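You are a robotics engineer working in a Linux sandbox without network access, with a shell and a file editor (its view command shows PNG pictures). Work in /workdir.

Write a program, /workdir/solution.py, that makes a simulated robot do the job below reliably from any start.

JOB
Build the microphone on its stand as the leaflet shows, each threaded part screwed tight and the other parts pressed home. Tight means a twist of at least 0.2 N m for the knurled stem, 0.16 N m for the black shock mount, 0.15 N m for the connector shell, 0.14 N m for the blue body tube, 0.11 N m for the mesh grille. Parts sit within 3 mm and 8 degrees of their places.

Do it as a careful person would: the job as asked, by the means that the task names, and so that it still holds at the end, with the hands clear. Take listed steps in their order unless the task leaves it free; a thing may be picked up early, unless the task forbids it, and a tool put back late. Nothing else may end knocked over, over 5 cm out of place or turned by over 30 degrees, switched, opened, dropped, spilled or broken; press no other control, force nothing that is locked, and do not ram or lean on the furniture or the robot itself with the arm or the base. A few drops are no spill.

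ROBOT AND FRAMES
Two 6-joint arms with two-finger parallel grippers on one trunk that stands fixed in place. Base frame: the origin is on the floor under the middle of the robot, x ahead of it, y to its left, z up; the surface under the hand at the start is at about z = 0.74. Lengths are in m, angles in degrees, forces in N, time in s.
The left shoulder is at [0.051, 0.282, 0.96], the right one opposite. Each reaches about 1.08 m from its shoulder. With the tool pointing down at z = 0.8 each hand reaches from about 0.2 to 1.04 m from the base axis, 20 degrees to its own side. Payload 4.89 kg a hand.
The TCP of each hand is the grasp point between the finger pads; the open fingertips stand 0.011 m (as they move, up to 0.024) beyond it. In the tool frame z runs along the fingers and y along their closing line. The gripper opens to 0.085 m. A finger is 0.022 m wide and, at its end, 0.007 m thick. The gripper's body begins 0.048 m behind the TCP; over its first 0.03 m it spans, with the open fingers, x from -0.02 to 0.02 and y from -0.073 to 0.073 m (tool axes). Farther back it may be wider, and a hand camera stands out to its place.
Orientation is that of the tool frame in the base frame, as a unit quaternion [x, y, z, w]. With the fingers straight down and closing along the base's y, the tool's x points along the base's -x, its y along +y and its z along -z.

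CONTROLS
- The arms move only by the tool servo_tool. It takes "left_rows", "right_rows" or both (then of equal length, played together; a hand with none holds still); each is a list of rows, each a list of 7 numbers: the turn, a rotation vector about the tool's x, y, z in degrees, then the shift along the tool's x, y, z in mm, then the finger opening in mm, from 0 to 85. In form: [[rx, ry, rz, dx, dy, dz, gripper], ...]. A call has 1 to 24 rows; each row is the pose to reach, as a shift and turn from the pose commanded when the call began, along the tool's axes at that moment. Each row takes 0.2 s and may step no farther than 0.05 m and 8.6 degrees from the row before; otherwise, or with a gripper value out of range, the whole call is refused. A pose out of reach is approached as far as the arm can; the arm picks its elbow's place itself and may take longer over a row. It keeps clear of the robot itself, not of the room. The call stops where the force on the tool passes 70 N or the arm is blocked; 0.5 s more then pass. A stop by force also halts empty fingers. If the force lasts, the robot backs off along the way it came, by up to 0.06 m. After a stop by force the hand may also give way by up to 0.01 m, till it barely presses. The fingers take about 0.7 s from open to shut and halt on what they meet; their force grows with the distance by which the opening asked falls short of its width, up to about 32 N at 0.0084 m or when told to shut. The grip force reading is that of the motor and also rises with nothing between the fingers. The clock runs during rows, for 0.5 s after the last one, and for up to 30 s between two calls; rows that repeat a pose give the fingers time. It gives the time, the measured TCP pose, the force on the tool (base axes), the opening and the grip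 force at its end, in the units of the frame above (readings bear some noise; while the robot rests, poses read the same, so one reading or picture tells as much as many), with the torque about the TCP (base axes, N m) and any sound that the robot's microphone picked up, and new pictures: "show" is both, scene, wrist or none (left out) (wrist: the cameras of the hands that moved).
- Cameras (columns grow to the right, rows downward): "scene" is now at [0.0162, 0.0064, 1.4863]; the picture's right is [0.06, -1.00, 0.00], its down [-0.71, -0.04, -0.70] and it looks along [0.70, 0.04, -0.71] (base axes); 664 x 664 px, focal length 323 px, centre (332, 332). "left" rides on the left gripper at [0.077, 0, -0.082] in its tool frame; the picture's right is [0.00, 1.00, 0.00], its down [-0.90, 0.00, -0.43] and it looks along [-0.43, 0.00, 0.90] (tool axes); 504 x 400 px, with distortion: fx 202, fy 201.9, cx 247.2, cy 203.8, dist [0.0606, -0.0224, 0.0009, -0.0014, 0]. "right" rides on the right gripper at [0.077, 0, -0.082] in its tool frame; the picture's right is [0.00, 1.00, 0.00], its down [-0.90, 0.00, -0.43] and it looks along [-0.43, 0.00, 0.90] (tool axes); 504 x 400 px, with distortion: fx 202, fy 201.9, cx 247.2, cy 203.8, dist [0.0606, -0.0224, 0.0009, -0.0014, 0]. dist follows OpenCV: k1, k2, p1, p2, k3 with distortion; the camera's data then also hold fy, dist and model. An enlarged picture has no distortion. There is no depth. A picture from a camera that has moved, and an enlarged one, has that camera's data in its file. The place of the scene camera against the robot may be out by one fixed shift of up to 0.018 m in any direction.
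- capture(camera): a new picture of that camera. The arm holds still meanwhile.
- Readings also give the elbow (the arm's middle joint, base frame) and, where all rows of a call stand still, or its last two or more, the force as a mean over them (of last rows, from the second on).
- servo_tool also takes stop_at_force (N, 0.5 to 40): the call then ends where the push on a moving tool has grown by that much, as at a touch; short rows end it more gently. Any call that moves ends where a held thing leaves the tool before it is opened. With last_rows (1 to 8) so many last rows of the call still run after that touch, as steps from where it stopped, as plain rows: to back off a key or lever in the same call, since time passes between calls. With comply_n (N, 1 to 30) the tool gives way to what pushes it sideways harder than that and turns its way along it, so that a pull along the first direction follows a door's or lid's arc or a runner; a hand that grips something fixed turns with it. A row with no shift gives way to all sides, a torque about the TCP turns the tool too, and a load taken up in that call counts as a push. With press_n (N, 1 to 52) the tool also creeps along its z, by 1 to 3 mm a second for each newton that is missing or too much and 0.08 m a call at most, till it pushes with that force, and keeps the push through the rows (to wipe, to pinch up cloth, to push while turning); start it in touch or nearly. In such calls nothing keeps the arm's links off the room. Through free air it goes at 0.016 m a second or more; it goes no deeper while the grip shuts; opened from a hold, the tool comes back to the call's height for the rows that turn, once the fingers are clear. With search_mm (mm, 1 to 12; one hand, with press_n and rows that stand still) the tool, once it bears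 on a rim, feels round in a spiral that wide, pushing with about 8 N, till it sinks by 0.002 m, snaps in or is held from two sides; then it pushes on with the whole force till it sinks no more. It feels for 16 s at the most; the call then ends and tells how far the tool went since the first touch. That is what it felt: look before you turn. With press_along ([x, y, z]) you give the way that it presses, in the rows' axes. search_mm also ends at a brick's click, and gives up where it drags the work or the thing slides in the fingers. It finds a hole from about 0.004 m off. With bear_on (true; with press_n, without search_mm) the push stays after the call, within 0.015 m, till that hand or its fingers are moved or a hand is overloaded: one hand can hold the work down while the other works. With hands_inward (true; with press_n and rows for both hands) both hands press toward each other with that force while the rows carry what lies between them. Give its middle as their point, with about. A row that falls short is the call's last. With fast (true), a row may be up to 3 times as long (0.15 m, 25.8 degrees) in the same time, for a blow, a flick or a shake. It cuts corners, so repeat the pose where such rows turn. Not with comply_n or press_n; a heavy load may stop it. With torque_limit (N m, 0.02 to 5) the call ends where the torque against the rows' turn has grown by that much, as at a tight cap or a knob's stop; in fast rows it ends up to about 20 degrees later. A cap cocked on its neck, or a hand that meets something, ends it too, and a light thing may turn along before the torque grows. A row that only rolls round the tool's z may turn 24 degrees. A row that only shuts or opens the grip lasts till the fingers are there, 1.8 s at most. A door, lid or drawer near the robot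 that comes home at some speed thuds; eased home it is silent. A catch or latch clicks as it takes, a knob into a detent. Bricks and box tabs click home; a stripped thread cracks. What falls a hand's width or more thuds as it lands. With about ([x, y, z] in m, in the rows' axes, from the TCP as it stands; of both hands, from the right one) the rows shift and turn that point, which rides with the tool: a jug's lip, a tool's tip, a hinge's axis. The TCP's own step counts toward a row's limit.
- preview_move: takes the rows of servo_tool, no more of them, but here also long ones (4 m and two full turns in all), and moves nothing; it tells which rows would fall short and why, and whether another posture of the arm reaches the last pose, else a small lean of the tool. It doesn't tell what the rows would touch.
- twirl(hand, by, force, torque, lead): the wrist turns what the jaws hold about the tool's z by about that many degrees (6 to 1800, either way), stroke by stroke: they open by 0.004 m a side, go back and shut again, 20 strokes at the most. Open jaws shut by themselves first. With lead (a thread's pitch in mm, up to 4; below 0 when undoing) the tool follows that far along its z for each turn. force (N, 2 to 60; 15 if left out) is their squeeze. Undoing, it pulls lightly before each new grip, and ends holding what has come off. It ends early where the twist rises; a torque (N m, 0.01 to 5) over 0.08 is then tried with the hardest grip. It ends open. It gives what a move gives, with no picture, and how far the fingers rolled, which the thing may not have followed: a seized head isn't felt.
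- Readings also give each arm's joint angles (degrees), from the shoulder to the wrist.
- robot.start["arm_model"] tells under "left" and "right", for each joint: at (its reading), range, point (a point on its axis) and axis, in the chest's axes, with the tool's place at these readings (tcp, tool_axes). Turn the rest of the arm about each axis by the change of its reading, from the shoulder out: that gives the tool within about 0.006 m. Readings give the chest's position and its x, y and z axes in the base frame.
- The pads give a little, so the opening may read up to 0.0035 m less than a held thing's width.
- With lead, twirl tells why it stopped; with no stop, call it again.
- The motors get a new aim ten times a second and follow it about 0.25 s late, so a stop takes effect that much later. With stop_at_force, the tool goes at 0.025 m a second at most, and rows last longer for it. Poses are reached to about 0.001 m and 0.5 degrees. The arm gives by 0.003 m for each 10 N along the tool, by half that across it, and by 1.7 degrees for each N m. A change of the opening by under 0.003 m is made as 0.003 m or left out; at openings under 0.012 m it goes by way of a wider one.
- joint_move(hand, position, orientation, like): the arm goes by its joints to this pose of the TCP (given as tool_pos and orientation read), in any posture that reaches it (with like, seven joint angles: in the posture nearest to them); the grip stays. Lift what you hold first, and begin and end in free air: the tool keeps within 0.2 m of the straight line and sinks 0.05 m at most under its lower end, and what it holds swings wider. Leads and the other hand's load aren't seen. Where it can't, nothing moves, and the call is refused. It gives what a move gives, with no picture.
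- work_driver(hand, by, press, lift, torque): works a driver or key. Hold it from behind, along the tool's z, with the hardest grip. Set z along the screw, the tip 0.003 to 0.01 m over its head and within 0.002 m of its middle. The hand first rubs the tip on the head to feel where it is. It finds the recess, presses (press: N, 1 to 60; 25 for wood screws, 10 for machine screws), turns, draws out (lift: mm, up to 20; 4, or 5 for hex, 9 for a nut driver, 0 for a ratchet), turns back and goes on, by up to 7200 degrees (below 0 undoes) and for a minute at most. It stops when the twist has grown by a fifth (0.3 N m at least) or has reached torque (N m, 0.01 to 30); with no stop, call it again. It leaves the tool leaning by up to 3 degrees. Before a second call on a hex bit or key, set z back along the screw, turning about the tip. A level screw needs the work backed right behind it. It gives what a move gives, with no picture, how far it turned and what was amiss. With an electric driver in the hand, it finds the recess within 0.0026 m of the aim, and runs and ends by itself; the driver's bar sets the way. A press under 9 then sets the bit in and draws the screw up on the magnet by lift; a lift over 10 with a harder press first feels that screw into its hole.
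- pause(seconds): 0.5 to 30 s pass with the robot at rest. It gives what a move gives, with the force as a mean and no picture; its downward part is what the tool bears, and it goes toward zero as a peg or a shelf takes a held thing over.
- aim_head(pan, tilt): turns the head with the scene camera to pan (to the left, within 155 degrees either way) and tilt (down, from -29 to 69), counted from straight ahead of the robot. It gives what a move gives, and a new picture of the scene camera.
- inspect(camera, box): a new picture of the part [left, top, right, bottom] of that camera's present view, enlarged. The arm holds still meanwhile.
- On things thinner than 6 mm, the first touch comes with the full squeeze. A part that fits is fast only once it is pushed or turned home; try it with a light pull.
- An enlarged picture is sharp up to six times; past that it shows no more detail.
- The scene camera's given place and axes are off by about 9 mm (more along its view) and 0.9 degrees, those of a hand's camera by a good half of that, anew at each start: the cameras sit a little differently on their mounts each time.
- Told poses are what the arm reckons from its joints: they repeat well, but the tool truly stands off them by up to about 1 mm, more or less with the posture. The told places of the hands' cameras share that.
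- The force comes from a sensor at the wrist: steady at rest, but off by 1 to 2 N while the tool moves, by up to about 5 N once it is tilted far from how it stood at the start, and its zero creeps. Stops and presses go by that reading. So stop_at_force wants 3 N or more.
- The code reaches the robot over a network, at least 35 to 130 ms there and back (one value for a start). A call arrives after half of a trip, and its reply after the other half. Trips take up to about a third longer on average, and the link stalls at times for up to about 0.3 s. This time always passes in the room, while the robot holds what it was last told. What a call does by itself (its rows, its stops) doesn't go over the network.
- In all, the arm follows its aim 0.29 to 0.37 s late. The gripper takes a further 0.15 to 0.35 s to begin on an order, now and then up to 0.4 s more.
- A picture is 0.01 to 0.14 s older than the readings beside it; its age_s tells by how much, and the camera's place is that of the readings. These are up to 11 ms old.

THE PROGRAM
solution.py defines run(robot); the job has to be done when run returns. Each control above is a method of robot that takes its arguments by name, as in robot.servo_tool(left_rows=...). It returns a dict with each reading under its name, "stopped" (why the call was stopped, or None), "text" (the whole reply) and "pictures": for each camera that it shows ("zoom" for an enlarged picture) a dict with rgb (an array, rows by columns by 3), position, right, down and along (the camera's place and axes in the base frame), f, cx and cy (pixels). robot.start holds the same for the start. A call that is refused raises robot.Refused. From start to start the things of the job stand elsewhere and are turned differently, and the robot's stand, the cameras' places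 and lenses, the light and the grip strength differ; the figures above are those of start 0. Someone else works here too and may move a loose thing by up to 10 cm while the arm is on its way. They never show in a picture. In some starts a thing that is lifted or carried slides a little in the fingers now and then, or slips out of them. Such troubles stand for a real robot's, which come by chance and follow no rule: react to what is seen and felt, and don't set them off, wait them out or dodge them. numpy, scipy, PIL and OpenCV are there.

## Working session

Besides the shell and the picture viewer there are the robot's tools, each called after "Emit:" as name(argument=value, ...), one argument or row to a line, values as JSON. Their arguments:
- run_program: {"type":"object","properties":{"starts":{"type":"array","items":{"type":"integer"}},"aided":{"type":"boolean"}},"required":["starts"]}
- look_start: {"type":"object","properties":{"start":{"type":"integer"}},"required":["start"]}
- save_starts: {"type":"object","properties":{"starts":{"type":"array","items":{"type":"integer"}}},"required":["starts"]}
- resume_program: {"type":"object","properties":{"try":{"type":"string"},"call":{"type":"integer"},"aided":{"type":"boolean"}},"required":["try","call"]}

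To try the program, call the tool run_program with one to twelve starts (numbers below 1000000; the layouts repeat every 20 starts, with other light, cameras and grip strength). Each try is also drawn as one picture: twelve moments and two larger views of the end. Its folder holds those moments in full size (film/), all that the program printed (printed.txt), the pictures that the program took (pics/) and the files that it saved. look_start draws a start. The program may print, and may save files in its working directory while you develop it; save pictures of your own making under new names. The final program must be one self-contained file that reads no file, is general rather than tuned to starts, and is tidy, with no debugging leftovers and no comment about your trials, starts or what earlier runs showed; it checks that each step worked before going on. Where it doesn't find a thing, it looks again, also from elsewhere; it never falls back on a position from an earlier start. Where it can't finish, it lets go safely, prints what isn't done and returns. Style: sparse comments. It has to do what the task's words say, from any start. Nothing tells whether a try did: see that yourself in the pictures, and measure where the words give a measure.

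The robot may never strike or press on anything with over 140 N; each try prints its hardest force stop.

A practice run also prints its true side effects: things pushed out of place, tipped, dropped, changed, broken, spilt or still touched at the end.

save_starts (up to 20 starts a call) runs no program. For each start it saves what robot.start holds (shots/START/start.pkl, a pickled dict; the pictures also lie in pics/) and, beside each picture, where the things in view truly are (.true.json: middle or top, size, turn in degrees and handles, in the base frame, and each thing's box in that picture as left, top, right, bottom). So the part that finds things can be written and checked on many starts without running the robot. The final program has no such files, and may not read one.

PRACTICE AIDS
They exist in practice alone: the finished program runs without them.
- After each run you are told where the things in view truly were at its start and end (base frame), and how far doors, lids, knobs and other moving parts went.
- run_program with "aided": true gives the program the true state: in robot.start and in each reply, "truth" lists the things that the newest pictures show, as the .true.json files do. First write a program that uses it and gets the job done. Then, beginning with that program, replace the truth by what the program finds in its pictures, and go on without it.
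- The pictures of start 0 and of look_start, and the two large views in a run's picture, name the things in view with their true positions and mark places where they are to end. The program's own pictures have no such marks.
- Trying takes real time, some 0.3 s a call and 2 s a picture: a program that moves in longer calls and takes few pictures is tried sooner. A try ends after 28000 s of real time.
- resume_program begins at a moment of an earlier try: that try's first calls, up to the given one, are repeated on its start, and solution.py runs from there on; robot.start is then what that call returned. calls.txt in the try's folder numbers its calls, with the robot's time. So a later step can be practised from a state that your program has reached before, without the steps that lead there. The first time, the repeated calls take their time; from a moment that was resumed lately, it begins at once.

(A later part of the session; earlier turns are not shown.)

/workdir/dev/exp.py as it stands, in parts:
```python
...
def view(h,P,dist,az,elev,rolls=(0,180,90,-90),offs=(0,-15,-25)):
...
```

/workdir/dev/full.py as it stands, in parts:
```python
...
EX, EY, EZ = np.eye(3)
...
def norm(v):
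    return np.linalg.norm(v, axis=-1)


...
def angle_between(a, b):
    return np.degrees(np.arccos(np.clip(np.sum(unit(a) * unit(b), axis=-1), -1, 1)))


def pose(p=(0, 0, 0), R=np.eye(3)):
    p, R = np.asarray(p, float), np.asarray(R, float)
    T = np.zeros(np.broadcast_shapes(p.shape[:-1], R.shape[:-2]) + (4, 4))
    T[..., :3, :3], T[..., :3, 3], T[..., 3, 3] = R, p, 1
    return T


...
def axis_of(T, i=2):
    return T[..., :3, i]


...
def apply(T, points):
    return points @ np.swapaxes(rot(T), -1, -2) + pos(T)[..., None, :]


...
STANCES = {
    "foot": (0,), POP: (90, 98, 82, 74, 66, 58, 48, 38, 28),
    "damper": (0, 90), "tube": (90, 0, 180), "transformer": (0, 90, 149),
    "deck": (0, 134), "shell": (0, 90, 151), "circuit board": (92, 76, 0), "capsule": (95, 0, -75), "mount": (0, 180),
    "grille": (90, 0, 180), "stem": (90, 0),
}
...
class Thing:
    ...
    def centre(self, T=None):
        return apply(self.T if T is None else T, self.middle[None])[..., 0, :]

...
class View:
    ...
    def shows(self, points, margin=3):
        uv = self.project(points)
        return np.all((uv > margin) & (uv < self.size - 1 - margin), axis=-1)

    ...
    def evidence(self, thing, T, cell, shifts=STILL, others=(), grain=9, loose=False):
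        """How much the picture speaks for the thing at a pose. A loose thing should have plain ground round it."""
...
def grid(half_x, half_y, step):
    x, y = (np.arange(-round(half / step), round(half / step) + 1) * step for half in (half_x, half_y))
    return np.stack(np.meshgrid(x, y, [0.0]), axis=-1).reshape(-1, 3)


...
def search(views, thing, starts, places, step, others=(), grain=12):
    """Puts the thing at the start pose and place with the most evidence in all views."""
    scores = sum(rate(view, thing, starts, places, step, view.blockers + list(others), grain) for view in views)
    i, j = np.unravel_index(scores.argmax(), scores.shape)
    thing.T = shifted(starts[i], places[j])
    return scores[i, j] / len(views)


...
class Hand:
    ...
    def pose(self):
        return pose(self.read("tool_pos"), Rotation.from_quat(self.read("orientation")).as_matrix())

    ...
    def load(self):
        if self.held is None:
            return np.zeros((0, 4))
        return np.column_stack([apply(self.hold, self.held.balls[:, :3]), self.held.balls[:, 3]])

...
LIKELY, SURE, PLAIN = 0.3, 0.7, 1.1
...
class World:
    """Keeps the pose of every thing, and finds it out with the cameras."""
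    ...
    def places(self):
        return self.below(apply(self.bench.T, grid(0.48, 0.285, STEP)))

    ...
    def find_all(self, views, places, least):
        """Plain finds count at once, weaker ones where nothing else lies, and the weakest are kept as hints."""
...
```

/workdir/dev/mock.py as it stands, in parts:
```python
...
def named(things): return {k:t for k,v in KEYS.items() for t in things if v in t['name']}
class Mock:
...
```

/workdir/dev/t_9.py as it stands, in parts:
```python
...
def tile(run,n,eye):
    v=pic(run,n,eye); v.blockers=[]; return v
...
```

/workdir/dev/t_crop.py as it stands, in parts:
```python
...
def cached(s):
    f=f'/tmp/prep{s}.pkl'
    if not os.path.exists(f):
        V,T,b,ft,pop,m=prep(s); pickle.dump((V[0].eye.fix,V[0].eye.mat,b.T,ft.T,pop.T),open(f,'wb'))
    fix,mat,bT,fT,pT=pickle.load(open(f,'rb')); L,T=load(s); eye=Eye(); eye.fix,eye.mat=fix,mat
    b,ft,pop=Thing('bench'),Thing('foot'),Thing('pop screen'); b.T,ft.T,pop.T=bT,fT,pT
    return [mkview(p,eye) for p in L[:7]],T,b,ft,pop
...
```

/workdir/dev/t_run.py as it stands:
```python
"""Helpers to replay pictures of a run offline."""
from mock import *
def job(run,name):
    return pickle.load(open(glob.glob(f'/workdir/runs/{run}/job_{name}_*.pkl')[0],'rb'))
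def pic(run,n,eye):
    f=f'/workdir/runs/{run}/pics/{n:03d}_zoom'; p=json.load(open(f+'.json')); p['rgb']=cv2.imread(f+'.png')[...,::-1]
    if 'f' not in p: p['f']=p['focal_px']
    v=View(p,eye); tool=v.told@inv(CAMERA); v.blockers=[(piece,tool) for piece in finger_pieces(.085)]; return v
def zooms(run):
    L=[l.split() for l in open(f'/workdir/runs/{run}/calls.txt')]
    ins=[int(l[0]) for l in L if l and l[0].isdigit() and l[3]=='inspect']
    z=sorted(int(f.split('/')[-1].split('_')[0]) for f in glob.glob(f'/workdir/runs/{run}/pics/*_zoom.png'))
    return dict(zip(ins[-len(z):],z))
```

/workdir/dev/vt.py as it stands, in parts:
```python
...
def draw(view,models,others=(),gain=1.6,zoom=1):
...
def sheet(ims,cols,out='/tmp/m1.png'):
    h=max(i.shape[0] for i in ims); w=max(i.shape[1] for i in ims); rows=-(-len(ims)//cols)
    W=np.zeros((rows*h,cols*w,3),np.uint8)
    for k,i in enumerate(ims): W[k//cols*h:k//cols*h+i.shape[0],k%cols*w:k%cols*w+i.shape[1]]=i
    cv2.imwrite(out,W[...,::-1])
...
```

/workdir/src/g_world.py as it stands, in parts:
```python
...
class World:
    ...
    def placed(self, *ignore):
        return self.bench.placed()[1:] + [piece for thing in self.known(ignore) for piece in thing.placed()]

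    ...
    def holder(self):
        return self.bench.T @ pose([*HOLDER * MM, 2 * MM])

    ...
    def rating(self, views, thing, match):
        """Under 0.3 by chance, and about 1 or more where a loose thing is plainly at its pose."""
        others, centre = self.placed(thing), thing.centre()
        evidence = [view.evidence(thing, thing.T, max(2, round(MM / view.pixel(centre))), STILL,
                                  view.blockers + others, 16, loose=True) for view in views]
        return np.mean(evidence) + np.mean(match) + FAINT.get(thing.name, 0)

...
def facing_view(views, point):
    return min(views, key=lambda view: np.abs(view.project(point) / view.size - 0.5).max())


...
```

```bash
cd /workdir/runs; grep -h "=====\|end cpu" 058_start6/log.txt; echo; for r in 058_start6 058_start7 058_start8; do echo $r; awk '/===== pop/{p=1} p' $r/log.txt | cut -c1-200 | head -70; done
```

```text
  57   118 ===== damper cpu 40
 136   279 ===== stem cpu 48
 267   604 ===== mount cpu 67
 357   830 ===== shell cpu 70
 448  1054 ===== transformer cpu 73
 506  1155 ===== circuit board cpu 77
 620  1373 ===== tube cpu 89
 741  1684 ===== deck cpu 103
 819  1822 ===== capsule cpu 109
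 907  1986 ===== grille cpu 119
1026  2285 ===== pop screen cpu 136
1096  2418 end cpu 142

058_start6
1026  2285 ===== pop screen cpu 136
1033  2299 stack right m[0.68 0.66] err [-1.42 -0.37] yaw -0.4
1033  2299 foot right err [-1.42 -0.37] yaw -0.4
1041  2318 stack right m[0.6  0.45] err [-1.26 -0.32] yaw -0.5
1049  2335 upright pop screen m[0.57 0.55] err [-1.29  0.31 -0.11] tilt 0/0 yaw -0.3 over seat [305.31 -20.99]
1057  2349 took pop screen w11.6 f 37.7 marks 1098 err [-1.07 -0.69 -0.1 ] tilt 1/0 yaw -0.2
1061  2357   hover m[0.63] [-0.07 -0.59  0.  ]
1063  2358   hold 0.79/0.79 err [-1.01 -1.02 -0.52] tilt 0/1 yaw -0.3
1065  2360    blade m[0.64]
1067  2361    foot m[0.69]
1067  2361   blade [-3.44  0.84 -0.  ] err [-1.77  2.44 -0.52] tilt 0/1 yaw -0.3
1076  2374   hop [-0.02 -0.08  0.41] S [-1.2  0.7  0.2]
1078  2379   hop [0.8  0.61 0.51] S [-1.2  1.  -0.1]
1080  2386   hop [-0.42 -0.08 -5.19]  [-1.5  1.1 -0.4]
1082  2387   hold 0.60/0.62 err [-1.54  2.54  0.38] tilt 0/1 yaw 0.2
1084  2393  . servo {'press_n': 20} ['heard: snap']  z275.0 F [-3.4, 2.8, 18.9] tz 0.04 j6 -66.3 w11.6
1095  2413 upright pop screen m[0.84 0.83] err [-1.25  0.3   0.68] tilt 0/0 yaw -0.0 over seat [ 0.04 -0.19]
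1096  2418 end cpu 142
058_start7
1089  2338 ===== pop screen cpu 168
1096  2351 stack right m[0.63 0.68] err [ 0.08 -0.13] yaw -1.0
1096  2351 foot right err [ 0.08 -0.13] yaw -1.0
1103  2368 stack right m[0.31 0.41] err [-0.17  0.11] yaw -1.0
1110  2383 upright pop screen m[0.73 0.86] err [0.04 0.09 1.22] tilt 0/0 yaw -0.2 over seat [315.61 -19.66]
1118  2394 took pop screen w11.8 f 28.4 marks 435 err [0.33 0.11 1.22] tilt 0/0 yaw -0.2
1123  2406   hover m[0.54] [-0.7   0.29 -0.  ]
1125  2407   hold 0.67/0.67 err [0.82 0.01 1.22] tilt 0/0 yaw 0.0
1127  2408    blade m[0.53]
1129  2409    foot m[0.66]
1129  2409   blade [ 0.28  0.07 -0.  ] err [0.53 0.22 1.22] tilt 0/0 yaw 0.0
1138  2421   hop [0.89 0.08 1.85] S [-0.9  0.1 -0.1]
1140  2422   hold 0.76/0.78 err [1.02 0.7  1.42] tilt 0/1 yaw 0.0
1142  2427   hop [-0.7   0.23  1.75] S [-1.  -0.3 -0.4]
1144  2428   hold 0.73/0.73 err [0.57 0.78 1.32] tilt 0/1 yaw 0.0
1146  2432   hop [ 0.1  -0.07  1.65] S [-1.3 -0.2 -0.3]
1148  2433   hold 0.77/0.79 err [0.47 0.58 1.22] tilt 0/1 yaw 0.0
1151  2442   hop [ 0.    0.93 -5.15]  [-1.3 -0.3 -1.2]
1153  2443   hold 0.73/0.74 err [0.27 0.48 1.42] tilt 0/1 yaw 0.0
1156  2450  . servo {'press_n': 20} ['heard: snap']  z275.7 F [-4.1, -2.7, 18.4] tz -0.01 j6 62.2 w11.5
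1167  2470 upright pop screen m[0.86 0.7 ] err [0.29 0.6  0.71] tilt 0/0 yaw -0.3 over seat [ 0.18 -0.16]
1169  2476 end cpu 174
058_start8
1116  2407 ===== pop screen cpu 251
1123  2420 stack right m[0.68 0.69] err [-0.35 -0.18] yaw 0.3
1123  2420 foot right err [-0.35 -0.18] yaw 0.3
1130  2436 stack right m[0.6  0.45] err [-0.25 -0.16] yaw 0.2
1138  2453 upright pop screen m[0.75 0.74] err [-0.05  0.69  0.79] tilt 1/0 yaw -0.1 over seat [307.14 -20.08]
1146  2464 took pop screen w11.6 f 43.6 marks 483 err [0.95 0.79 0.79] tilt 1/0 yaw 0.2
1150  2470   hover m[0.61] [ 0.08 -0.05 -0.  ]
1152  2472   hold 0.69/0.69 err [0.29 0.11 0.38] tilt 0/0 yaw 0.4
1154  2473    blade m[0.61]
1156  2474    foot m[0.76]
1156  2474   blade [-0.92 -2.14 -0.  ] err [-2.03 -0.13  0.38] tilt 0/0 yaw 0.4
1165  2486   hop [0.8  0.67 1.21] S [-0.6  0.1  1.7]
1167  2487   SLID 0.34/0.45 [ 4.93  0.   -0.08] 2.4636401416996203 err [-0.15  4.59  0.88] tilt 2/0 yaw -0.1
1169  2491   hop [-0.03 -0.24  1.12] S [-1.   0.   1.6]
1171  2495   hop [0.48 0.66 1.22] S [-0.9  0.9  1.8]
1173  2496   hold 0.41/0.45 err [-0.04  4.25  0.8 ] tilt 0/3 yaw -0.1
1175  2501   hop [0.18 0.45 1.12] S [-0.7  0.1  0.2]
1177  2504   hop [-0.63 -0.64  1.12] S [-0.7  0.6  1.5]
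1179  2509   hop [-0.63  0.16  1.12] S [-0.7  0.3  1.3]
1181  2513   hop [-0.13 -0.94  1.12] S [-0.5  0.1  1.3]
1183  2517   hop [-0.03 -1.14  1.02] S [-1.   0.3  1.6]
1185  2521   hop [ 0.07 -0.24  1.02] S [-0.8  0.7  1.6]
1187  2525   hop [ 0.17 -0.54  1.22] S [-1.   0.2  1. ]
1189  2526   hold 0.41/0.42 err [0.06 4.45 0.8 ] tilt 0/3 yaw -0.1
1191  2530   hop [ 0.47 -0.34  1.02] S [-1.4  0.6  1.3]
1193  2534   hop [-0.53  0.06  1.32] S [-0.7  0.2  0.7]
1195  2535   hold 0.39/0.40 err [-0.64  5.05  0.9 ] tilt 0/3 yaw -0.1
1197  2540   hop [-0.53 -0.24  1.22] S [-0.9  0.4  1.6]
1199  2541   hold 0.42/0.45 err [0.36 4.75 0.8 ] tilt 0/3 yaw -0.1
1201  2545   hop [-0.32  0.36  1.12] S [-0.5  0.7  1.2]
1203  2549   hop [ 0.17 -0.74  1.12] S [-1.1  0.5  1.6]
1205  2553   hop [ 0.37 -0.64  1.02] S [-1.   0.1  1.2]
1207  2557   hop [ 0.78 -0.14  1.02] S [-0.9  1.   0.7]
1209  2561   hop [-0.33  0.76  1.12] S [-0.6  0.6  1.4]
1211  2566   hop [-1.23 -0.24  1.02] S [-1.4 -0.1  1.3]
1213  2570   hop [-1.23 -0.04  1.12] S [-0.4  0.4  1.4]
1215  2573   hop [-0.13  0.76  1.12] S [-1.1  0.8  0.9]
1217  2578   hop [-1.13  0.26  1.12] S [-0.8  0.4  1.1]
1219  2581   hop [ 0.47 -1.64  1.22] S [-0.5  0.7  1.2]
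1221  2582   hold 0.41/0.48 err [0.36 4.35 0.8 ] tilt 0/3 yaw -0.1
1223  2587   hop [ 0.37 -1.64  1.22] S [-1.2  0.2  1.1]
1225  2588   SLID 0.37/0.49 [ 0.45  0.   10.79] 0.0 err [  0.38   4.51 -10.31] tilt 0/3 yaw -0.1
1227  2594   hop [ 0.37 -1.84 -4.48]  [-0.8  1.2  0.4]
1229  2595   hold 0.39/0.51 err [ 0.25  5.15 -9.9 ] tilt 0/3 yaw -0.1
1232  2602  . servo {'press_n': 20}   z289.5 F [-2.2, 1.0, 19.7] tz 0.04 j6 123.4 w11.6
1234  2606  . servo {'press_n': 28}   z289.5 F [-1.8, 1.1, 27.0] tz 0.03 j6 123.6 w11.6
1245  2624 !! in sight_upright the pop screen is not where it was ['sight_upright', 'lose']
1253  2627   find pop screen 6 0.31 err [ 3.75 79.47 55.15] tilt 38/90 yaw 36.6
1256  2662   find pop screen 6 0.31 err [ 100.81 -204.53  -38.  ] tilt 90/90 yaw -27.3
1263  2733   find pop screen 1 0.40 err [-2.16 -0.39 23.76] tilt 58/90 yaw -87.5
1263  2733 surveyed; missing []
1270  2777 stack right m[0.72 0.64] err [-0.2 -0.2] yaw 0.2
1270  2777 foot right err [-0.2 -0.2] yaw 0.2
1278  2796 stack right m[0.43 0.53] err [-0.25 -0.2 ] yaw 0.3
1285  2810 !! in sight the pop screen is not where it was ['sight', 'lose']
1297  2860   find pop screen 6 0.40 err [ 100.94 -204.36  -38.  ] tilt 90/90 yaw -27.3
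1309  2992   find pop screen 1 0.31 err [26.18 -7.02 55.15] tilt 38/90 yaw 35.5
1309  2992    pop screen err [26.18 -7.02 55.15] tilt 38/90 yaw 35.5
1309  2992 surveyed; missing []
1316  3033 stack right m[0.61 0.67] err [-0.32 -0.3 ] yaw 0.1
1316  3033 foot right err [-0.32 -0.3 ] yaw 0.1
1324  3053 stack right m[0.41 0.51] err [-0.32 -0.09] yaw 0.2
1331  3067 !! in sight the pop screen is not where it was ['sight', 'lose']
1355  3245    pop screen lost
1355  3245 surveyed; missing ['pop screen']
1363  3292 stack right m[0.71 0.68] err [-0.31 -0.27] yaw -0.3
1363  3292 foot right err [-0.3  -0.28] yaw -0.3
1373  3322 stack right m[0.57 0.42] err [-0.58 -0.12] yaw 0.2
1380  3337 !! in sight_upright the pop screen is not where it was ['sight_upright', 'lose']
1388  3340   find pop screen 6 0.35 err [ 3.89 79.62 55.15] tilt 38/90 yaw 36.6
```

```bash
cd /workdir; ls runs/058_start9 | head -30; ls runs/*/job_damper_*.pkl; cat dev/mock.py; cat dev/t_crop.py; ls shots; ls data
```

```text
calls.txt
film
film.png
holds.pkl
job_capsule_818.pkl
job_circuitboard_564.pkl
job_damper_69.pkl
job_deck_767.pkl
job_grille_968.pkl
job_mount_327.pkl
job_popscreen_1098.pkl
job_shell_416.pkl
job_stem_161.pkl
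job_transformer_506.pkl
job_tube_649.pkl
log.txt
o0033_cal.jpg
o0057_cal.jpg
o0115_stack.jpg
o0122_sightdamper.jpg
o0134_hover.jpg
o0161_updamper.jpg
o0168_stack.jpg
o0197_sightstem.jpg
o0226_stack.jpg
o0233_sightstem.jpg
o0245_hover.jpg
o0327_upstem.jpg
o0334_stack.jpg
o0341_sightmount.jpg
runs/040_start18/job_damper_63.pkl
runs/041_start0/job_damper_78.pkl
runs/041_start18/job_damper_62.pkl
runs/041_start5/job_damper_63.pkl
runs/041_start7/job_damper_58.pkl
runs/043_start25/job_damper_60.pkl
runs/043_start45/job_damper_65.pkl
runs/043_start5/job_damper_63.pkl
runs/045_start0/job_damper_60.pkl
runs/045_start18/job_damper_62.pkl
runs/045_start3/job_damper_57.pkl
runs/045_start5/job_damper_63.pkl
runs/050_start0/job_damper_60.pkl
runs/050_start18/job_damper_62.pkl
runs/050_start3/job_damper_60.pkl
runs/050_start5/job_damper_63.pkl
runs/057_start1/job_damper_61.pkl
runs/057_start2/job_damper_63.pkl
runs/057_start3/job_damper_60.pkl
runs/057_start4/job_damper_57.pkl
runs/058_start6/job_damper_57.pkl
runs/058_start7/job_damper_61.pkl
runs/058_start8/job_damper_84.pkl
runs/058_start9/job_damper_69.pkl
from vt import *
KEYS={'foot':'foot','damper':'damper','stem':'stem','mount':'mount','shell':'shell','transformer':'transformer','circuit board':'circuit','tube':'tube','deck':'deck','capsule':'gold','grille':'grille','pop screen':'pop','bench':'work board'}
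def named(things): return {k:t for k,v in KEYS.items() for t in things if v in t['name']}
class Mock:
    def __init__(s,n): s.start=pickle.load(open(f'/workdir/shots/{n}/start.pkl','rb'))
def mock(n):
    W=World(Mock(n)); T={}
    for f in glob.glob(f'/workdir/shots/{n}/pics/*.true.json'): T.update(named(json.load(open(f))['things']))
    for s in SETS:
        if s%20==n: T={**{k:v for k,v in pickle.load(open(f'/workdir/data/{s}.pkl','rb'))[1].items() if v},**T}
    for k,o in OLD.items():
        if k not in T and o in T: T[k]=T[o]
    W.bench.T=pose([*T['bench']['centre'][:2],BOARD],turn(EZ,T['bench']['yaw']))
    for k,th in W.things.items():
        if k=='pop screen': th.T=W.bench.T@pose([*HOLDER*MM,.002]); continue
        if k not in T: print('  no truth',k); continue
        t=T[k]; tilt=STANCES[k][0]
        yaw=t['yaw']+(90 if k in('stem','tube','grille') else 0)
        th.T=shifted(th.resting(tilt,[yaw])[0],[*t['centre'][:2],BOARD])
        if t['tilt']==76: th.T=shifted(th.resting(76,[yaw])[0],[*t['centre'][:2],TABLE])
    for h in W.hands: h.aim=h.home
    return W,T
if __name__=='__main__':
  for n in map(int,sys.argv[1:]):
    W,T=mock(n); line=[]; t0=time.time()
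    for k in 'damper,stem,mount,shell,transformer,circuit board,tube,deck,capsule,grille'.split(','):
        th=W.things[k]
        if th.T is None: continue
        res='NONE'
        for i,h in enumerate(W.hands_for(th.centre())):
            opts=feasible(h,th,grasps(th))
            if th.tilt<5 and any(angle_between(axis_of(g.T),-EZ)<1 for g in opts): res='top'; break
            p=plan_move(h,th,0,opts)
            if p: res='up%d/%d'%(angle_between(axis_of(th.T@p[0].T),-EZ),p[0].cost*10); break
            p=plan_move(h,th,STANCES[k][0],opts)
            if p: res='MOVE%d'%(p[0].cost*10); break
        if res!='top': line.append(k[:4]+' '+res+"'"*i)
        del W.things[k]; W.stack.add(k,pose([0,0,{'damper':20,'stem':30,'mount':58,'shell':73,'transformer':108,'circuit board':124,'tube':101,'deck':182,'capsule':202,'grille':181}[k]*MM]))
    print(n,' | '.join(line),'%.0fs'%(time.time()-t0),flush=True)
def topview(W,spots=(),title=''):
    im=np.full((330,480,3),255,np.uint8); B=inv(W.bench.T); px=lambda P:((apply(B,P)[:,:2]*[1,-1]+[.48,.33])*500).astype(np.int32)
    cv2.polylines(im,[px(apply(W.bench.T,np.array([[x*.4,y*.265,0] for x,y in((1,1),(1,-1),(-1,-1),(-1,1))])))],1,(0,0,0))
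    for p,T in W.bench.placed()[1:]: cv2.polylines(im,[cv2.convexHull(px(apply(T,p.hull())))],1,(120,120,120))
    for th in W.known():
        cv2.fillPoly(im,[cv2.convexHull(px(apply(th.T,th.hull)))],(170,200,255) if th.tilt>10 else (200,200,200))
        a=px(apply(th.T,np.array([[0,0,0],[0,0,th.hull[:,2].max()]]))); cv2.arrowedLine(im,tuple(a[0]),tuple(a[1]),(255,0,0)); cv2.putText(im,th.name[:4],tuple(a[0]),0,.35,(0,0,0))
    for u in px(np.array(spots)) if len(spots) else (): cv2.circle(im,tuple(u),3,(0,160,0),-1)
    for h in W.hands:
        u=px((h.chain.base*h.chain.mirror)[None])[0]; cv2.circle(im,(int(u[0]),325),4,(0,0,255),-1)
    cv2.putText(im,title,(3,12),0,.45,(0,0,0)); return im
from t_parts import *
import os
def cached(s):
    f=f'/tmp/prep{s}.pkl'
    if not os.path.exists(f):
        V,T,b,ft,pop,m=prep(s); pickle.dump((V[0].eye.fix,V[0].eye.mat,b.T,ft.T,pop.T),open(f,'wb'))
    fix,mat,bT,fT,pT=pickle.load(open(f,'rb')); L,T=load(s); eye=Eye(); eye.fix,eye.mat=fix,mat
    b,ft,pop=Thing('bench'),Thing('foot'),Thing('pop screen'); b.T,ft.T,pop.T=bT,fT,pT
    return [mkview(p,eye) for p in L[:7]],T,b,ft,pop
if __name__=='__main__':
  ims={}
  for s in SETS[:12]:
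    V,T,b,f,pop=cached(s)
    for n in sys.argv[1].split(','):
        t=T[n]
        if not t: ims[n,s]=np.zeros((160,160,3),np.uint8); continue
        c=np.array(t['centre']); v=min(V[1:],key=lambda v:np.abs(v.project(c)/v.size-.5).max())
        w=int(max(t['size'])*1.7/v.pixel(c)); im=cv2.getRectSubPix(v.raw,(w,w),tuple(v.project(c))); im=cv2.resize(im,(160,160),interpolation=cv2.INTER_CUBIC)
        cv2.putText(im,str(s),(2,12),0,.45,(255,255,0)); ims[n,s]=im
  sheet([ims[k] for k in sorted(ims)],6)
0
1
10
11
12
13
14
15
16
17
18
19
2
3
4
5
6
7
8
9
100.pkl
102.pkl
107.pkl
201.pkl
203.pkl
204.pkl
205.pkl
206.pkl
208.pkl
209.pkl
211.pkl
214.pkl
217.pkl
eyes.pkl
eyes2.pkl
poses.pkl
poses2.pkl
scene_eyes.pkl
```

```bash
cd /workdir; cut -c1-190 runs/058_start9/log.txt | head -120
```

```text
  33    65 calibrated left [ 1.38  2.64 -2.88] [-0.09 -0.9   0.16] m[0.68 0.73 0.67 0.61 0.73 0.88] err [-0.17 -0.19] yaw -0.1 mat [ 80.24 102.85 119.07]
  57   117 calibrated right [ 1.38  0.59 -3.74] [-0.17 -0.5   1.24] m[0.84 0.81 0.65 0.59 0.83 0.84] err [ 0.49 -0.12] yaw -0.3 mat [ 97.73 124.68 145.61]
  57   117   find deck 6 0.89 err [ 0.21 -0.27 -0.5 ] tilt 0/0
  57   117   find stem 6 0.41 err [ -28.18 -712.22  -12.  ] tilt 90/90
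  69   186   find stem 1 0.65 err [ -12.06 -707.03    0.  ] tilt 90/90
  69   186    stem err [ -12.06 -707.03    0.  ] tilt 90/90
  69   186 surveyed; missing []
  69   186 ===== damper cpu 76
  76   208 !! in sight the stem is not where it was ['sight', 'lose']
  84   213   find stem 6 0.37 err [ -28.32 -716.53  -12.  ] tilt 90/90
  84   213   find pop screen 6 0.67 err [-15.77 296.72 -26.85] tilt 38/0 yaw 10.8
  91   286   find pop screen 6 0.41 err [-73.64 458.3  -26.85] tilt 38/0 yaw 15.1
  99   361   find stem 6 0.31 err [-26.5  191.31 -12.  ] tilt 90/90
 107   436    pop screen lost
 107   436    stem lost
 107   436 surveyed; missing ['pop screen', 'stem']
 115   483 stack left m[0.66 0.65] err [-0.16 -0.32] yaw -0.3
 122   496 sight left damper m[0.9  0.83] [-0.19  1.88] err [-0.3  0.  -0.4] tilt 0/0
 130   507 took damper w37.6 f 29.5 marks 516 err [-0.3   0.07 -0.1 ] tilt 0/0
 134   514   hover m[0.8] [ 0.17  0.26 -0.  ]
 136   516   hold 0.58/0.58 err [ 0.5   0.25 -0.  ] tilt 0/0
 144   527   hop [-0.25  0.6  -0.7 ] S [ 0.3  0.1 -0.6]
 145   529  . servo {'press_n': 8.0}   z43.7 F [-0.5, -0.6, 2.3] tz 0.01 j6 -11.1 w40.8
 148   532   SLID 0.52/0.54 [-0.   0.  -0.4] 0.0 err [ 0.6   0.07 -0.1 ] tilt 0/0
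 150   536  . servo {'press_n': 14}   z43.7 F [-3.0, 1.0, 12.2] tz 0.0 j6 -11.1 w40.8
 161   554 upright damper m[0.74 0.78] err [ 0.22 -0.19  0.49] tilt 0/0 over seat [ 0.64 -0.11]
 161   554 ===== stem cpu 499
 168   568 stack left m[0.68 0.66] err [-0.24 -0.17] yaw -0.2
 175   579 !! in sight_upright the stem is not where it was ['sight_upright', 'lose']
 183   583   find stem 6 0.43 err [ -28.42 -718.9   -12.  ] tilt 90/90
 183   583   find pop screen 6 0.83 err [-15.79 292.72 -26.85] tilt 38/0 yaw 0.0
 186   618   find stem 6 0.32 err [-26.49 188.95 -12.  ] tilt 90/90
 190   633   find stem 1 1.01 err [-15.61 -21.06   0.  ] tilt 90/90
 190   633    pop screen err [-15.79 292.72 -26.85] tilt 38/0 yaw 0.0
 190   633    tube err [ 2.17 -3.84 -0.1 ] tilt 90/90
 190   633    grille err [-2.97 -2.97  0.25] tilt 90/90
 190   633    stem err [-15.61 -21.06   0.  ] tilt 90/90
 190   633 surveyed; missing []
 197   653 sight left stem m[0.57 0.67] [1.01 0.71] err [ 0.22 -0.52  0.  ] tilt 90/90
 197   653 shift stem left cost 4.0 lean 20->70 tilt 0 w26 to [0.48 0.36]
 206   674 took stem w25.6 f 32.0 marks 693 err [ 0.29 -0.15  0.1 ] tilt 90/90
 211   684   SLID 0.28/0.38 [ 4.71  0.   12.76] 0.0 err [ 8.76 -9.57  0.16] tilt 0/0
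 226   711 stack left m[0.69 0.66] err [-0.35 -0.24] yaw -0.4
 233   723 sight left stem m[0.64 0.61] [0.51 0.51] err [-0.64 -0.51  0.  ] tilt 0/0
 241   734 took stem w26.0 f 33.1 marks 630 err [-0.76 -0.5   0.  ] tilt 0/0
 245   742   hover m[0.78] [0.12 0.33 0.  ]
 247   743   hold 0.64/0.64 err [-0.27  0.37  0.  ] tilt 0/0
 255   755   hop [ 0.17  0.   -1.5 ] S [-0.5  0.6 -0.4]
 257   760   hop [ 0.17 -0.2  -0.8 ] S [-0.8  0.9  0.8]
 259   766   hop [ 0.07  0.   -4.4 ]  [-0.3 -0.7 -0.7]
 261   768   hold 0.69/0.70 err [-0.27 -0.23  0.3 ] tilt 0/0
 279   863  . servo {'torque_limit': 0.16}   z61.7 F [-0.1, -0.2, 0.8] tz 0.03 j6 -107.7 w25.6
 282   868    yaws [('foot', -90.0), ('stem', -121.0)]
 284   874  . servo {'torque_limit': 0.16}   z61.6 F [-1.8, 0.6, 2.2] tz 0.04 j6 -107.7 w26.0
 287   879    yaws [('foot', -90.0), ('stem', 144.0)]
 289   884  . servo {'torque_limit': 0.16}  stopped in row 13  z61.7 F [-0.8, 0.5, 1.4] tz -0.12 j6 -59.5 w26.0
 292   887    yaws [('foot', -90.0), ('stem', 96.0)]
 294   896  . servo {'torque_limit': 0.42}   z61.8 F [-1.1, 0.3, 0.2] tz 0.12 j6 -35.0 w25.6
 297   898    yaws [('foot', -90.0), ('stem', 86.0)]
 299   901  . servo {'torque_limit': 0.16}  stopped in row 2 ( z61.9 F [-0.3, 0.4, 0.2] tz -0.29 j6 -12.3 w25.6
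 302   903    yaws [('foot', -90.0), ('stem', 84.0)]
 304   911  . servo {'torque_limit': 0.42}   z61.9 F [-0.7, -0.1, 0.7] tz 0.18 j6 -34.8 w26.0
 307   913    yaws [('foot', -90.0), ('stem', 82.0)]
 309   916  . servo {'torque_limit': 0.16}  stopped in row 3 ( z61.9 F [-0.8, 0.2, 0.8] tz -0.26 j6 -12.9 w25.6
 312   918    yaws [('foot', -90.0), ('stem', 83.0)]
 314   924  . servo {'torque_limit': 0.42}  stopped in row 12  z62.0 F [-0.9, 0.0, 0.9] tz -0.15 j6 -20.3 w25.6
 317   926    yaws [('foot', -90.0), ('stem', 82.0)]
 327   942 upright stem m[0.7  0.66] err [-0.28 -0.13  0.4 ] tilt 0/0 over seat [ 0.13 -0.1 ]
 327   942 ===== mount cpu 574
 334   953 stack left m[0.65 0.64] err [-0.39 -0.14] yaw -0.2
 341   966 sight left mount m[0.52 0.52] [0.51 0.95] err [ 0.06 -0.1   0.2 ] tilt 0/0
 349   977 took mount w54.0 f 30.4 marks 2184 err [-0.07 -0.45 -0.6 ] tilt 0/0
 353   984   hover m[0.73] [ 0.38 -0.28  0.  ]
 355   985   hold 0.64/0.65 err [ 0.83 -0.65  0.3 ] tilt 0/0
 363   998   hop [ 0.11  0.34 -4.2 ]  [-0.7  0.2 -0.2]
 365   999   hold 0.80/0.80 err [0.72 0.21 0.1 ] tilt 0/0
 383  1096  . servo {'torque_limit': 0.16}   z99.8 F [-0.7, -0.5, 0.7] tz 0.05 j6 72.0 w53.6
 386  1100    yaws [('foot', -90.0), ('stem', 82.0), ('mount', 67.0)]
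 388  1107  . servo {'torque_limit': 0.16}   z99.6 F [0.1, -0.5, 0.4] tz 0.04 j6 72.2 w53.6
 391  1112    yaws [('foot', -90.0), ('stem', 82.0), ('mount', -29.0)]
 393  1116  . servo {'torque_limit': 0.16}  stopped in row 9 ( z99.9 F [-0.8, -0.1, 0.2] tz -0.18 j6 136.9 w54.8
 396  1118    yaws [('foot', -90.0), ('stem', 82.0), ('mount', -60.0)]
 398  1125  . servo {'torque_limit': 0.45}  stopped in row 20  z99.9 F [-0.5, 0.2, 0.5] tz -0.29 j6 151.0 w54.8
 401  1128    yaws [('foot', -90.0), ('stem', 80.0), ('mount', -77.0)]
 403  1130  . servo {'torque_limit': 0.45}  stopped in row 3 ( z99.9 F [-0.8, 0.1, 1.0] tz -0.16 j6 167.8 w53.6
 406  1133    yaws [('foot', -90.0), ('stem', 78.0), ('mount', -78.0)]
 416  1148 upright mount m[0.5  0.53] err [-0.15 -0.08 -0.18] tilt 0/0 over seat [ 0.25 -0.08]
 416  1148 ===== shell cpu 577
 423  1160 stack left m[0.56 0.54] err [-0.17 -0.24] yaw -0.3
 431  1177 sight left shell m[0.67 0.72] [0.95 1.36] err [-0.18 -0.16 -0.6 ] tilt 0/0
 439  1188 took shell w47.2 f 31.8 marks 1473 err [ 0.45 -0.38 -0.4 ] tilt 0/0
 443  1196   hover m[0.66] [0.08 0.15 0.  ]
 445  1198   hold 0.53/0.54 err [-0.09 -0.26 -0.3 ] tilt 0/0
 453  1211   hop [ 0.13  0.79 -4.7 ]  [-1.2 -0.3  0.2]
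 455  1212   hold 0.74/0.75 err [ 0.01 -0.46 -0.2 ] tilt 0/0
 473  1328  . servo {'torque_limit': 0.16}   z111.0 F [-1.3, -0.3, 0.4] tz 0.05 j6 -99.9 w47.2
 476  1333    yaws [('foot', -90.0), ('stem', 78.0), ('mount', -78.0), ('shell', 67.0)]
 478  1337  . servo {'torque_limit': 0.16}  stopped in row 8 ( z110.6 F [-1.4, -0.4, 0.5] tz -0.07 j6 -33.5 w48.0
 481  1340    yaws [('foot', -90.0), ('stem', 78.0), ('mount', -78.0), ('shell', 38.0)]
 483  1347  . servo {'torque_limit': 0.5}   z110.8 F [-1.6, -0.4, 0.4] tz 0.04 j6 -27.4 w47.6
 486  1349    yaws [('foot', -90.0), ('stem', 78.0), ('mount', -78.0), ('shell', 14.0)]
 488  1354  . servo {'torque_limit': 0.16}  stopped in row 12  z110.8 F [-1.4, -0.3, 0.7] tz -0.19 j6 -48.5 w47.2
 491  1357    yaws [('foot', -90.0), ('stem', 78.0), ('mount', -78.0), ('shell', -31.0)]
 493  1363  . servo {'torque_limit': 0.5}  stopped in row 18  z111.0 F [-2.2, 0.1, 0.3] tz -0.12 j6 -18.7 w47.6
 496  1366    yaws [('foot', -90.0), ('stem', 77.0), ('mount', -80.0), ('shell', -46.0)]
 506  1381 upright shell m[0.73 0.73] err [-0.16 -0.14  0.12] tilt 0/0 over seat [ 0.1  -0.28]
 506  1381 ===== transformer cpu 580
 513  1394 stack left m[0.63 0.64] err [-0.44 -0.26] yaw -0.2
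 513  1394 foot left err [-0.44 -0.26] yaw -0.2
 520  1406 stack left m[0.61 0.58] err [-0.31 -0.33] yaw -0.2
 527  1419 sight left transformer m[0.67 0.68] [1.36 1.38] err [-0.26  0.06  0.25] tilt 0/0 yaw 1.0
 535  1430 took transformer w33.2 f 31.5 marks 573 err [ 0.37 -0.4  -0.65] tilt 0/0 yaw 1.0
 539  1438   hover m[0.67] [ 0.1   0.29 -0.  ]
 541  1440   hold 0.39/0.39 err [ 0.48 -0.12 -0.45] tilt 0/0 yaw 1.6
 549  1451   hop [ 0.22  0.19 -0.2 ] S [-1.2  3.   0.5]
 550  1453  . servo {'press_n': 20.0} ['heard: snap']  z134.1 F [-3.9, 5.0, 16.3] tz 0.02 j6 33.6 w33.2
 553  1458  . servo {'press_n': 26}   z131.5 F [-3.6, 5.7, 25.5] tz 0.07 j6 33.9 w33.2
 564  1477 upright transformer m[0.6  0.66] err [-0.26 -0.27  0.4 ] tilt 0/0 yaw -0.8 over seat [ 0.08 -0.15]
 564  1477 ===== circuit board cpu 585
 572  1496 sight right circuit board m[0.6  0.59] [1.38 1.17] err [ 0.82 -0.51 -0.01] tilt 92/92 yaw -0.7
```

```bash
cd /workdir/dev; cat > t_init.py <<'EOF'
"""Offline test of the first search on the head's tiles of earlier runs."""
from t_9 import *
import full,os
def truth(n):
    T={}
    for f in glob.glob(f'/workdir/shots/{n%20}/pics/*.true.json'): T.update(named(json.load(open(f))['things']))
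    for s in SETS:
        if s%20==n%20: T={**{k:v for k,v in load(s)[1].items() if v},**T}
    return T
def setup(key):
    if isinstance(key,int):
        from t_crop import cached
        V,T,b,f,pop=cached(key); W=World(Mock(key%20)); W.bench.T=b.T; W.stack.T=f.T; return W,V[1:],T
    n=int(key.split('start')[1]); j=job(key,'damper'); W=World(Mock(n%20)); W.bench.T=j.world.bench.T; W.stack.T=j.world.stack.T
    W.scene.fix,W.scene.mat=j.world.scene.fix,j.world.scene.mat
    z=sorted(int(f.split('/')[-1].split('_')[0]) for f in glob.glob(f'/workdir/runs/{key}/pics/*_zoom.png'))[:6]
    T=truth(n)
    for k,th in j.world.things.items():
        if k not in T and th.T is not None: T[k]=dict(centre=th.centre())
    return W,[tile(key,i,W.scene) for i in z],T
RUNS=['041_start0','041_start18','041_start5','041_start7','043_start25','043_start45','050_start3','057_start1','057_start2','057_start4','058_start6','058_start8','058_start9']
KEYS_=RUNS+list(SETS)
def keys(): return [int(a) if a.isdigit() else a for a in sys.argv[1:]] or KEYS_
if __name__=='__main__':
  log=[]; co={}
  _loc=World.locate
  def loc(w,views,th,tilts,place,half):
    r=_loc(w,views,th,tilts,place,half); log.append((th.name,r,th.centre(),tilts[0]==STANCES[th.name][0])); return r
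  World.locate=loc
  _rate=full.rate
  def rt(view,thing,starts,places,step,*a,**k):
    s=_rate(view,thing,starts,places,step,*a,**k)
    if k.get('loose') and len(places) and T.get(thing.name) and abs(angle_between(axis_of(starts[0]),EZ)-STANCES[thing.name][0])<1:
        ok=norm((places-T[thing.name]['centre'])[:,:2])<.008
        if ok.any(): co[thing.name]=max(co.get(thing.name,-9),s[:,ok].max())
    return s
  full.rate=rt
  for s in keys():
    W,V,T=setup(s); t0=time.time(); log.clear(); co.clear()
    W.find_all(V,W.places(),SURE); out=[]
    for n,th in W.things.items():
        if n=='foot': continue
        if not T.get(n): out.append(n[:4]+'?'); continue
        mine=[(r,norm((c-T[n]['centre'])[:2])<.012,k) for m,r,c,k in log if m==n]
        good=[(r,i) for i,(r,ok,k) in enumerate(mine) if ok and k]; bad=max([r for r,ok,k in mine if not ok],default=-1)
        state='' if th.T is not None and norm((th.centre()-T[n]['centre'])[:2])<.03 else 'WRONG' if th.T is not None else 'miss' if th.hint is None else 'hint' if norm((th.hint-T[n]['centre'])[:2])<.02 else 'badhint'
        if n=='pop screen': out.append('pop'+state.upper()); continue
        if state or not good or max(good)[0]<1 or max(good)[1]>1 or bad>.3:
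            out.append('%s %s%s c%.1f%s'%(n[:4],'%.2f#%d'%max(good) if good else '-','/%.2f'%bad if bad>-1 else '',co.get(n,-9),' '+state.upper() if state else ''))
    print(s,' | '.join(out),'%.0fs'%(time.time()-t0),flush=True)
EOF
export OMP_NUM_THREADS=1; (timeout 560 python t_init.py 041_start0 041_start18 041_start5 041_start7 043_start25 043_start45 050_start3 057_start1 057_start2 057_start4 058_start6 058_start8 058_start9 > /tmp/i1.txt 2>&1 &) ; timeout 560 python t_init.py 100 102 107 201 203 204 205 206 208 209 211 214 217 > /tmp/i2.txt 2>&1; sleep 20; cat /tmp/i1.txt /tmp/i2.txt
```

```text
041_start0 popBADHINT | deck -/0.85 c-0.8 MISS | gril 0.90#0/0.30 c-0.0 | stem 1.01#5/0.38 c-0.0 69s
041_start18 pop | moun 0.94#0/0.18 c0.4 | gril -/0.08 c-9.0 MISS | stem 0.93#7/0.36 c0.2 24s
041_start5 pop | circ -/0.17 c-9.0 MISS | moun 1.01#2/0.24 c0.5 | gril 0.98#0/0.12 c-0.0 | stem 0.95#2/0.36 c0.1 33s
041_start7 pop | moun 0.99#0/-0.21 c0.5 | gril 0.89#0/0.24 c0.0 | stem -/0.28 c-0.1 MISS 27s
043_start25 pop | circ -/-0.05 c-9.0 MISS | moun 1.07#2/0.29 c0.6 | stem 0.99#0/0.07 c0.2 38s
043_start45 pop | circ -/0.07 c-9.0 MISS | moun 1.07#2/0.27 c0.5 | gril 0.72#4/0.18 c-0.1 | stem 0.78#0/0.40 c0.2 40s
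050_start3 popMISS | circ 0.63#6/0.05 c0.3 | gril -/0.16 c-0.3 MISS | stem 0.98#0/0.36 c0.2 93s
057_start1 pop | tube 0.80#2/0.44 c-9.0 | moun 1.08#0/0.33 c0.5 | gril -/0.38 c-0.5 HINT | stem 0.86#1/0.47 c-0.0 32s
057_start2 pop | circ 0.68#0/0.15 c0.3 | caps -/0.12 c-9.0 MISS | gril -/0.13 c-0.5 MISS | stem 1.03#4/0.36 c0.2 44s
057_start4 pop | gril 0.76#1/0.13 c0.1 | stem 1.02#4/0.32 c0.2 23s
058_start6 pop | gril 0.90#0/0.55 c0.0 | stem 1.03#7/0.60 c0.1 25s
058_start8 pop | moun 0.94#1/-0.29 c0.3 | gril -/0.09 c-0.3 MISS | stem -/0.33 c-0.3 BADHINT 26s
100 pop | deck -/0.76 c-9.0 MISS | moun 1.06#4/0.06 c0.5 | gril 0.80#0/0.08 c-0.1 24s
102 pop | circ 0.78#0/0.00 c0.2 | caps -/-0.04 c-9.0 MISS | gril -/-0.05 c-0.4 MISS | stem 1.04#4/0.36 c0.2 33s
107 pop | circ 1.00#0/0.36 c0.2 | moun 0.92#1/-0.15 c0.5 | gril 0.66#0/0.13 c-0.1 HINT | stem 0.63#4/0.22 c-0.1 HINT 25s
201 pop | tube -/-0.01 c-9.0 MISS | gril -/0.38 c-0.5 HINT | stem 0.93#2/0.37 c-0.1 24s
203 popBADHINT | circ 0.57#2/0.12 c0.4 | gril -/0.08 c-0.5 MISS | stem 0.91#0/0.37 c0.0 80s
204 popBADHINT | moun 0.96#0/0.35 c0.6 | gril 0.62#0/0.27 c0.0 HINT | stem 0.67#6/0.35 c0.1 HINT 76s
205 pop | circ -/0.09 c-9.0 MISS 42s
206 pop | gril 1.04#0/0.46 c0.1 | stem 0.97#3/0.54 c-0.0 27s
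208 pop | moun 0.93#4/0.02 c0.4 | gril 0.93#0/0.34 c-0.0 | stem 0.69#0/0.21 c-0.0 HINT 29s
209 pop | stem 0.77#4/0.14 c-0.2 26s
211 pop | moun 1.00#6/-0.08 c0.5 | gril 0.71#0/0.02 c-0.1 | stem 0.51#6/0.24 c-0.1 HINT 28s
214 pop | moun 0.96#1/-0.04 c0.5 | stem 0.78#5/0.02 c0.3 24s
217 pop | moun 0.67#0/-0.33 c0.1 HINT | gril 1.04#0/0.49 c0.2 | stem 0.93#0/0.28 c0.1 25s
```

```bash
cd /workdir/dev; cat > t_pop.py <<'EOF'
from t_init import *
ims=[]
for s in keys():
    W,V,T=setup(s); pop=W.things[POP]; out=[]
    for dx,dy in ((0,0),(-.06,.03),(.05,.06),(-.12,0),(0,-.04)):
        pop.T=W.holder()@pose([dx,dy,0]); view,others=facing_view(V,pop.centre()),W.placed(pop)
        e=search([view], pop, pop.T[None], grid(0.016, 0.016, 2 * MM), 2 * MM, others); m=fit([view], pop, FLAT, 4 * MM, others)
        out.append('m%.2f e%.2f r%.2f'%(m[0],view.evidence(pop,pop.T,2,STILL,others,16)[0],W.rating([view],pop,m)))
        if dx==dy==0:
            out[-1]+=' '+str(((pos(pop.T)-pos(W.holder()))/MM)[:2].round(1))+' shows %.2f'%view.shows(apply(pop.T,pop.hull)).mean()
            im=cv2.resize(draw(view,[pop]),(330,330),interpolation=cv2.INTER_AREA); cv2.putText(im,str(s),(2,14),0,.5,(255,0,0)); ims.append(im)
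    print(s,' | '.join(out),flush=True)
sheet(ims,6)
EOF
export OMP_NUM_THREADS=1; python t_pop.py; cat /tmp/i1.txt | tail -1
```

```text
041_start0 m0.65 e0.49 r0.24 [0.1 0. ] shows 1.00 | m0.07 e-0.17 r-1.01 | m0.15 e0.13 r-0.55 | m0.14 e-0.06 r-0.62 | m0.10 e0.00 r-0.82
041_start18 m0.64 e0.48 r0.30 [-0.  -0.2] shows 1.00 | m0.11 e-0.21 r-0.80 | m0.16 e-0.05 r-0.65 | m0.07 e-0.34 r-0.93 | m0.21 e-0.01 r-0.43
041_start5 m0.64 e0.47 r0.55 [ 0.3 -0.3] shows 1.00 | m0.10 e-0.26 r-0.94 | m0.15 e-0.13 r-0.87 | m0.04 e-0.28 r-0.95 | m0.20 e0.01 r-0.60
041_start7 m0.65 e0.55 r0.51 [-0.5 -0.4] shows 1.00 | m0.18 e-0.11 r-0.84 | m0.16 e0.01 r-0.90 | m0.15 e0.02 r-0.73 | m0.14 e-0.05 r-0.57
043_start25 m0.67 e0.51 r0.54 [-0.2  0.1] shows 1.00 | m0.09 e-0.30 r-0.95 | m0.20 e-0.09 r-0.83 | m0.04 e-0.34 r-0.98 | m0.20 e-0.01 r-0.69
043_start45 m0.60 e0.45 r0.46 [-0.3  0.1] shows 1.00 | m0.09 e-0.21 r-0.84 | m0.14 e-0.00 r-0.67 | m0.05 e-0.22 r-0.77 | m0.12 e-0.02 r-1.09
050_start3 m0.58 e0.41 r0.30 [ 0.3 -0.7] shows 1.00 | m0.09 e-0.14 r-0.73 | m0.17 e-0.04 r-0.77 | m0.10 e-0.18 r-0.85 | m0.19 e-0.04 r-0.45
057_start1 m0.69 e0.62 r0.66 [-0.1 -0.1] shows 1.00 | m0.08 e-0.23 r-0.85 | m0.20 e0.06 r-1.03 | m0.05 e-0.32 r-0.99 | m0.18 e0.06 r-0.40
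057_start2 m0.65 e0.52 r0.37 [ 0.3 -0.8] shows 1.00 | m0.06 e-0.18 r-0.88 | m0.17 e0.11 r-0.71 | m0.07 e-0.16 r-0.73 | m0.17 e-0.01 r-0.53
057_start4 m0.65 e0.47 r0.33 [ 0.7 -0.9] shows 1.00 | m0.11 e-0.14 r-0.78 | m0.18 e0.02 r-0.82 | m0.14 e-0.20 r-0.83 | m0.23 e0.02 r-0.37
058_start6 m0.61 e0.45 r0.40 [-0.9  0.4] shows 1.00 | m0.09 e-0.16 r-0.95 | m0.19 e0.02 r-0.92 | m0.11 e-0.14 r-0.66 | m0.14 e-0.09 r-0.75
058_start8 m0.64 e0.58 r0.35 [ 0.1 -1.3] shows 1.00 | m0.11 e-0.11 r-1.08 | m0.18 e0.14 r-0.68 | m0.09 e-0.10 r-1.04 | m0.14 e0.04 r-0.55
058_start9 m0.60 e0.41 r0.34 [ 0.4 -0.8] shows 1.00 | m0.11 e-0.14 r-0.86 | m0.15 e0.04 r-0.58 | m0.06 e-0.14 r-0.68 | m0.15 e0.04 r-0.81
100 m0.62 e0.46 r0.35 [0.  0.1] shows 1.00 | m0.05 e-0.17 r-0.95 | m0.14 e-0.06 r-0.71 | m0.12 e-0.11 r-0.73 | m0.21 e-0.04 r-0.51
102 m0.66 e0.51 r0.48 [-0.2  0.3] shows 1.00 | m0.06 e-0.15 r-0.90 | m0.16 e-0.02 r-0.58 | m0.08 e-0.24 r-0.88 | m0.17 e-0.03 r-0.52
107 m0.59 e0.50 r0.36 [ 0.6 -1.1] shows 1.00 | m0.15 e-0.08 r-0.82 | m0.14 e0.11 r-0.57 | m0.11 e0.03 r-0.65 | m0.12 e-0.04 r-0.67
201 m0.68 e0.59 r0.56 [ 0.4 -1.1] shows 1.00 | m0.07 e-0.20 r-0.88 | m0.20 e0.04 r-0.90 | m0.05 e-0.28 r-0.86 | m0.19 e0.10 r-0.38
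203 m0.57 e0.37 r0.19 [ 0.2 -0.8] shows 1.00 | m0.07 e-0.17 r-0.80 | m0.16 e-0.05 r-0.65 | m0.09 e-0.21 r-0.84 | m0.16 e-0.07 r-0.46
204 m0.58 e0.37 r0.27 [ 0.6 -0.4] shows 1.00 | m0.12 e-0.15 r-0.87 | m0.20 e0.02 r-0.74 | m0.13 e-0.22 r-0.89 | m0.22 e-0.04 r-0.47
205 m0.68 e0.58 r0.63 [ 0.2 -0.8] shows 1.00 | m0.08 e-0.25 r-0.95 | m0.17 e-0.07 r-0.86 | m0.02 e-0.33 r-1.02 | m0.09 e-0.03 r-1.38
206 m0.60 e0.43 r0.53 [0.  0.1] shows 1.00 | m0.10 e-0.20 r-0.88 | m0.16 e-0.05 r-0.79 | m0.13 e-0.15 r-0.73 | m0.11 e-0.15 r-0.62
208 m0.60 e0.47 r0.52 [-0.  -0.4] shows 1.00 | m0.10 e-0.21 r-0.99 | m0.16 e-0.04 r-0.70 | m0.10 e-0.16 r-0.93 | m0.13 e-0.13 r-0.67
209 m0.69 e0.55 r0.59 [ 0.8 -0.3] shows 1.00 | m0.12 e-0.09 r-0.72 | m0.19 e0.03 r-0.73 | m0.10 e-0.14 r-0.67 | m0.22 e0.01 r-0.53
211 m0.59 e0.47 r0.40 [-0.2 -0.3] shows 1.00 | m0.12 e-0.16 r-0.86 | m0.16 e0.07 r-0.54 | m0.09 e-0.11 r-0.78 | m0.15 e-0.02 r-0.50
214 m0.66 e0.50 r0.38 [ 0.2 -0.4] shows 1.00 | m0.13 e-0.14 r-0.82 | m0.16 e0.01 r-0.75 | m0.13 e-0.22 r-0.79 | m0.13 e-0.06 r-0.70
217 m0.67 e0.61 r0.51 [ 0.2 -1. ] shows 1.00 | m0.17 e-0.03 r-0.91 | m0.16 e0.01 r-0.83 | m0.07 e-0.13 r-0.78 | m0.13 e-0.04 r-0.76
058_start9 pop | deck 0.89#0/-0.22 c0.2 | gril 0.94#0/0.41 c0.1 | stem -/0.41 c-0.2 BADHINT 25s
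```

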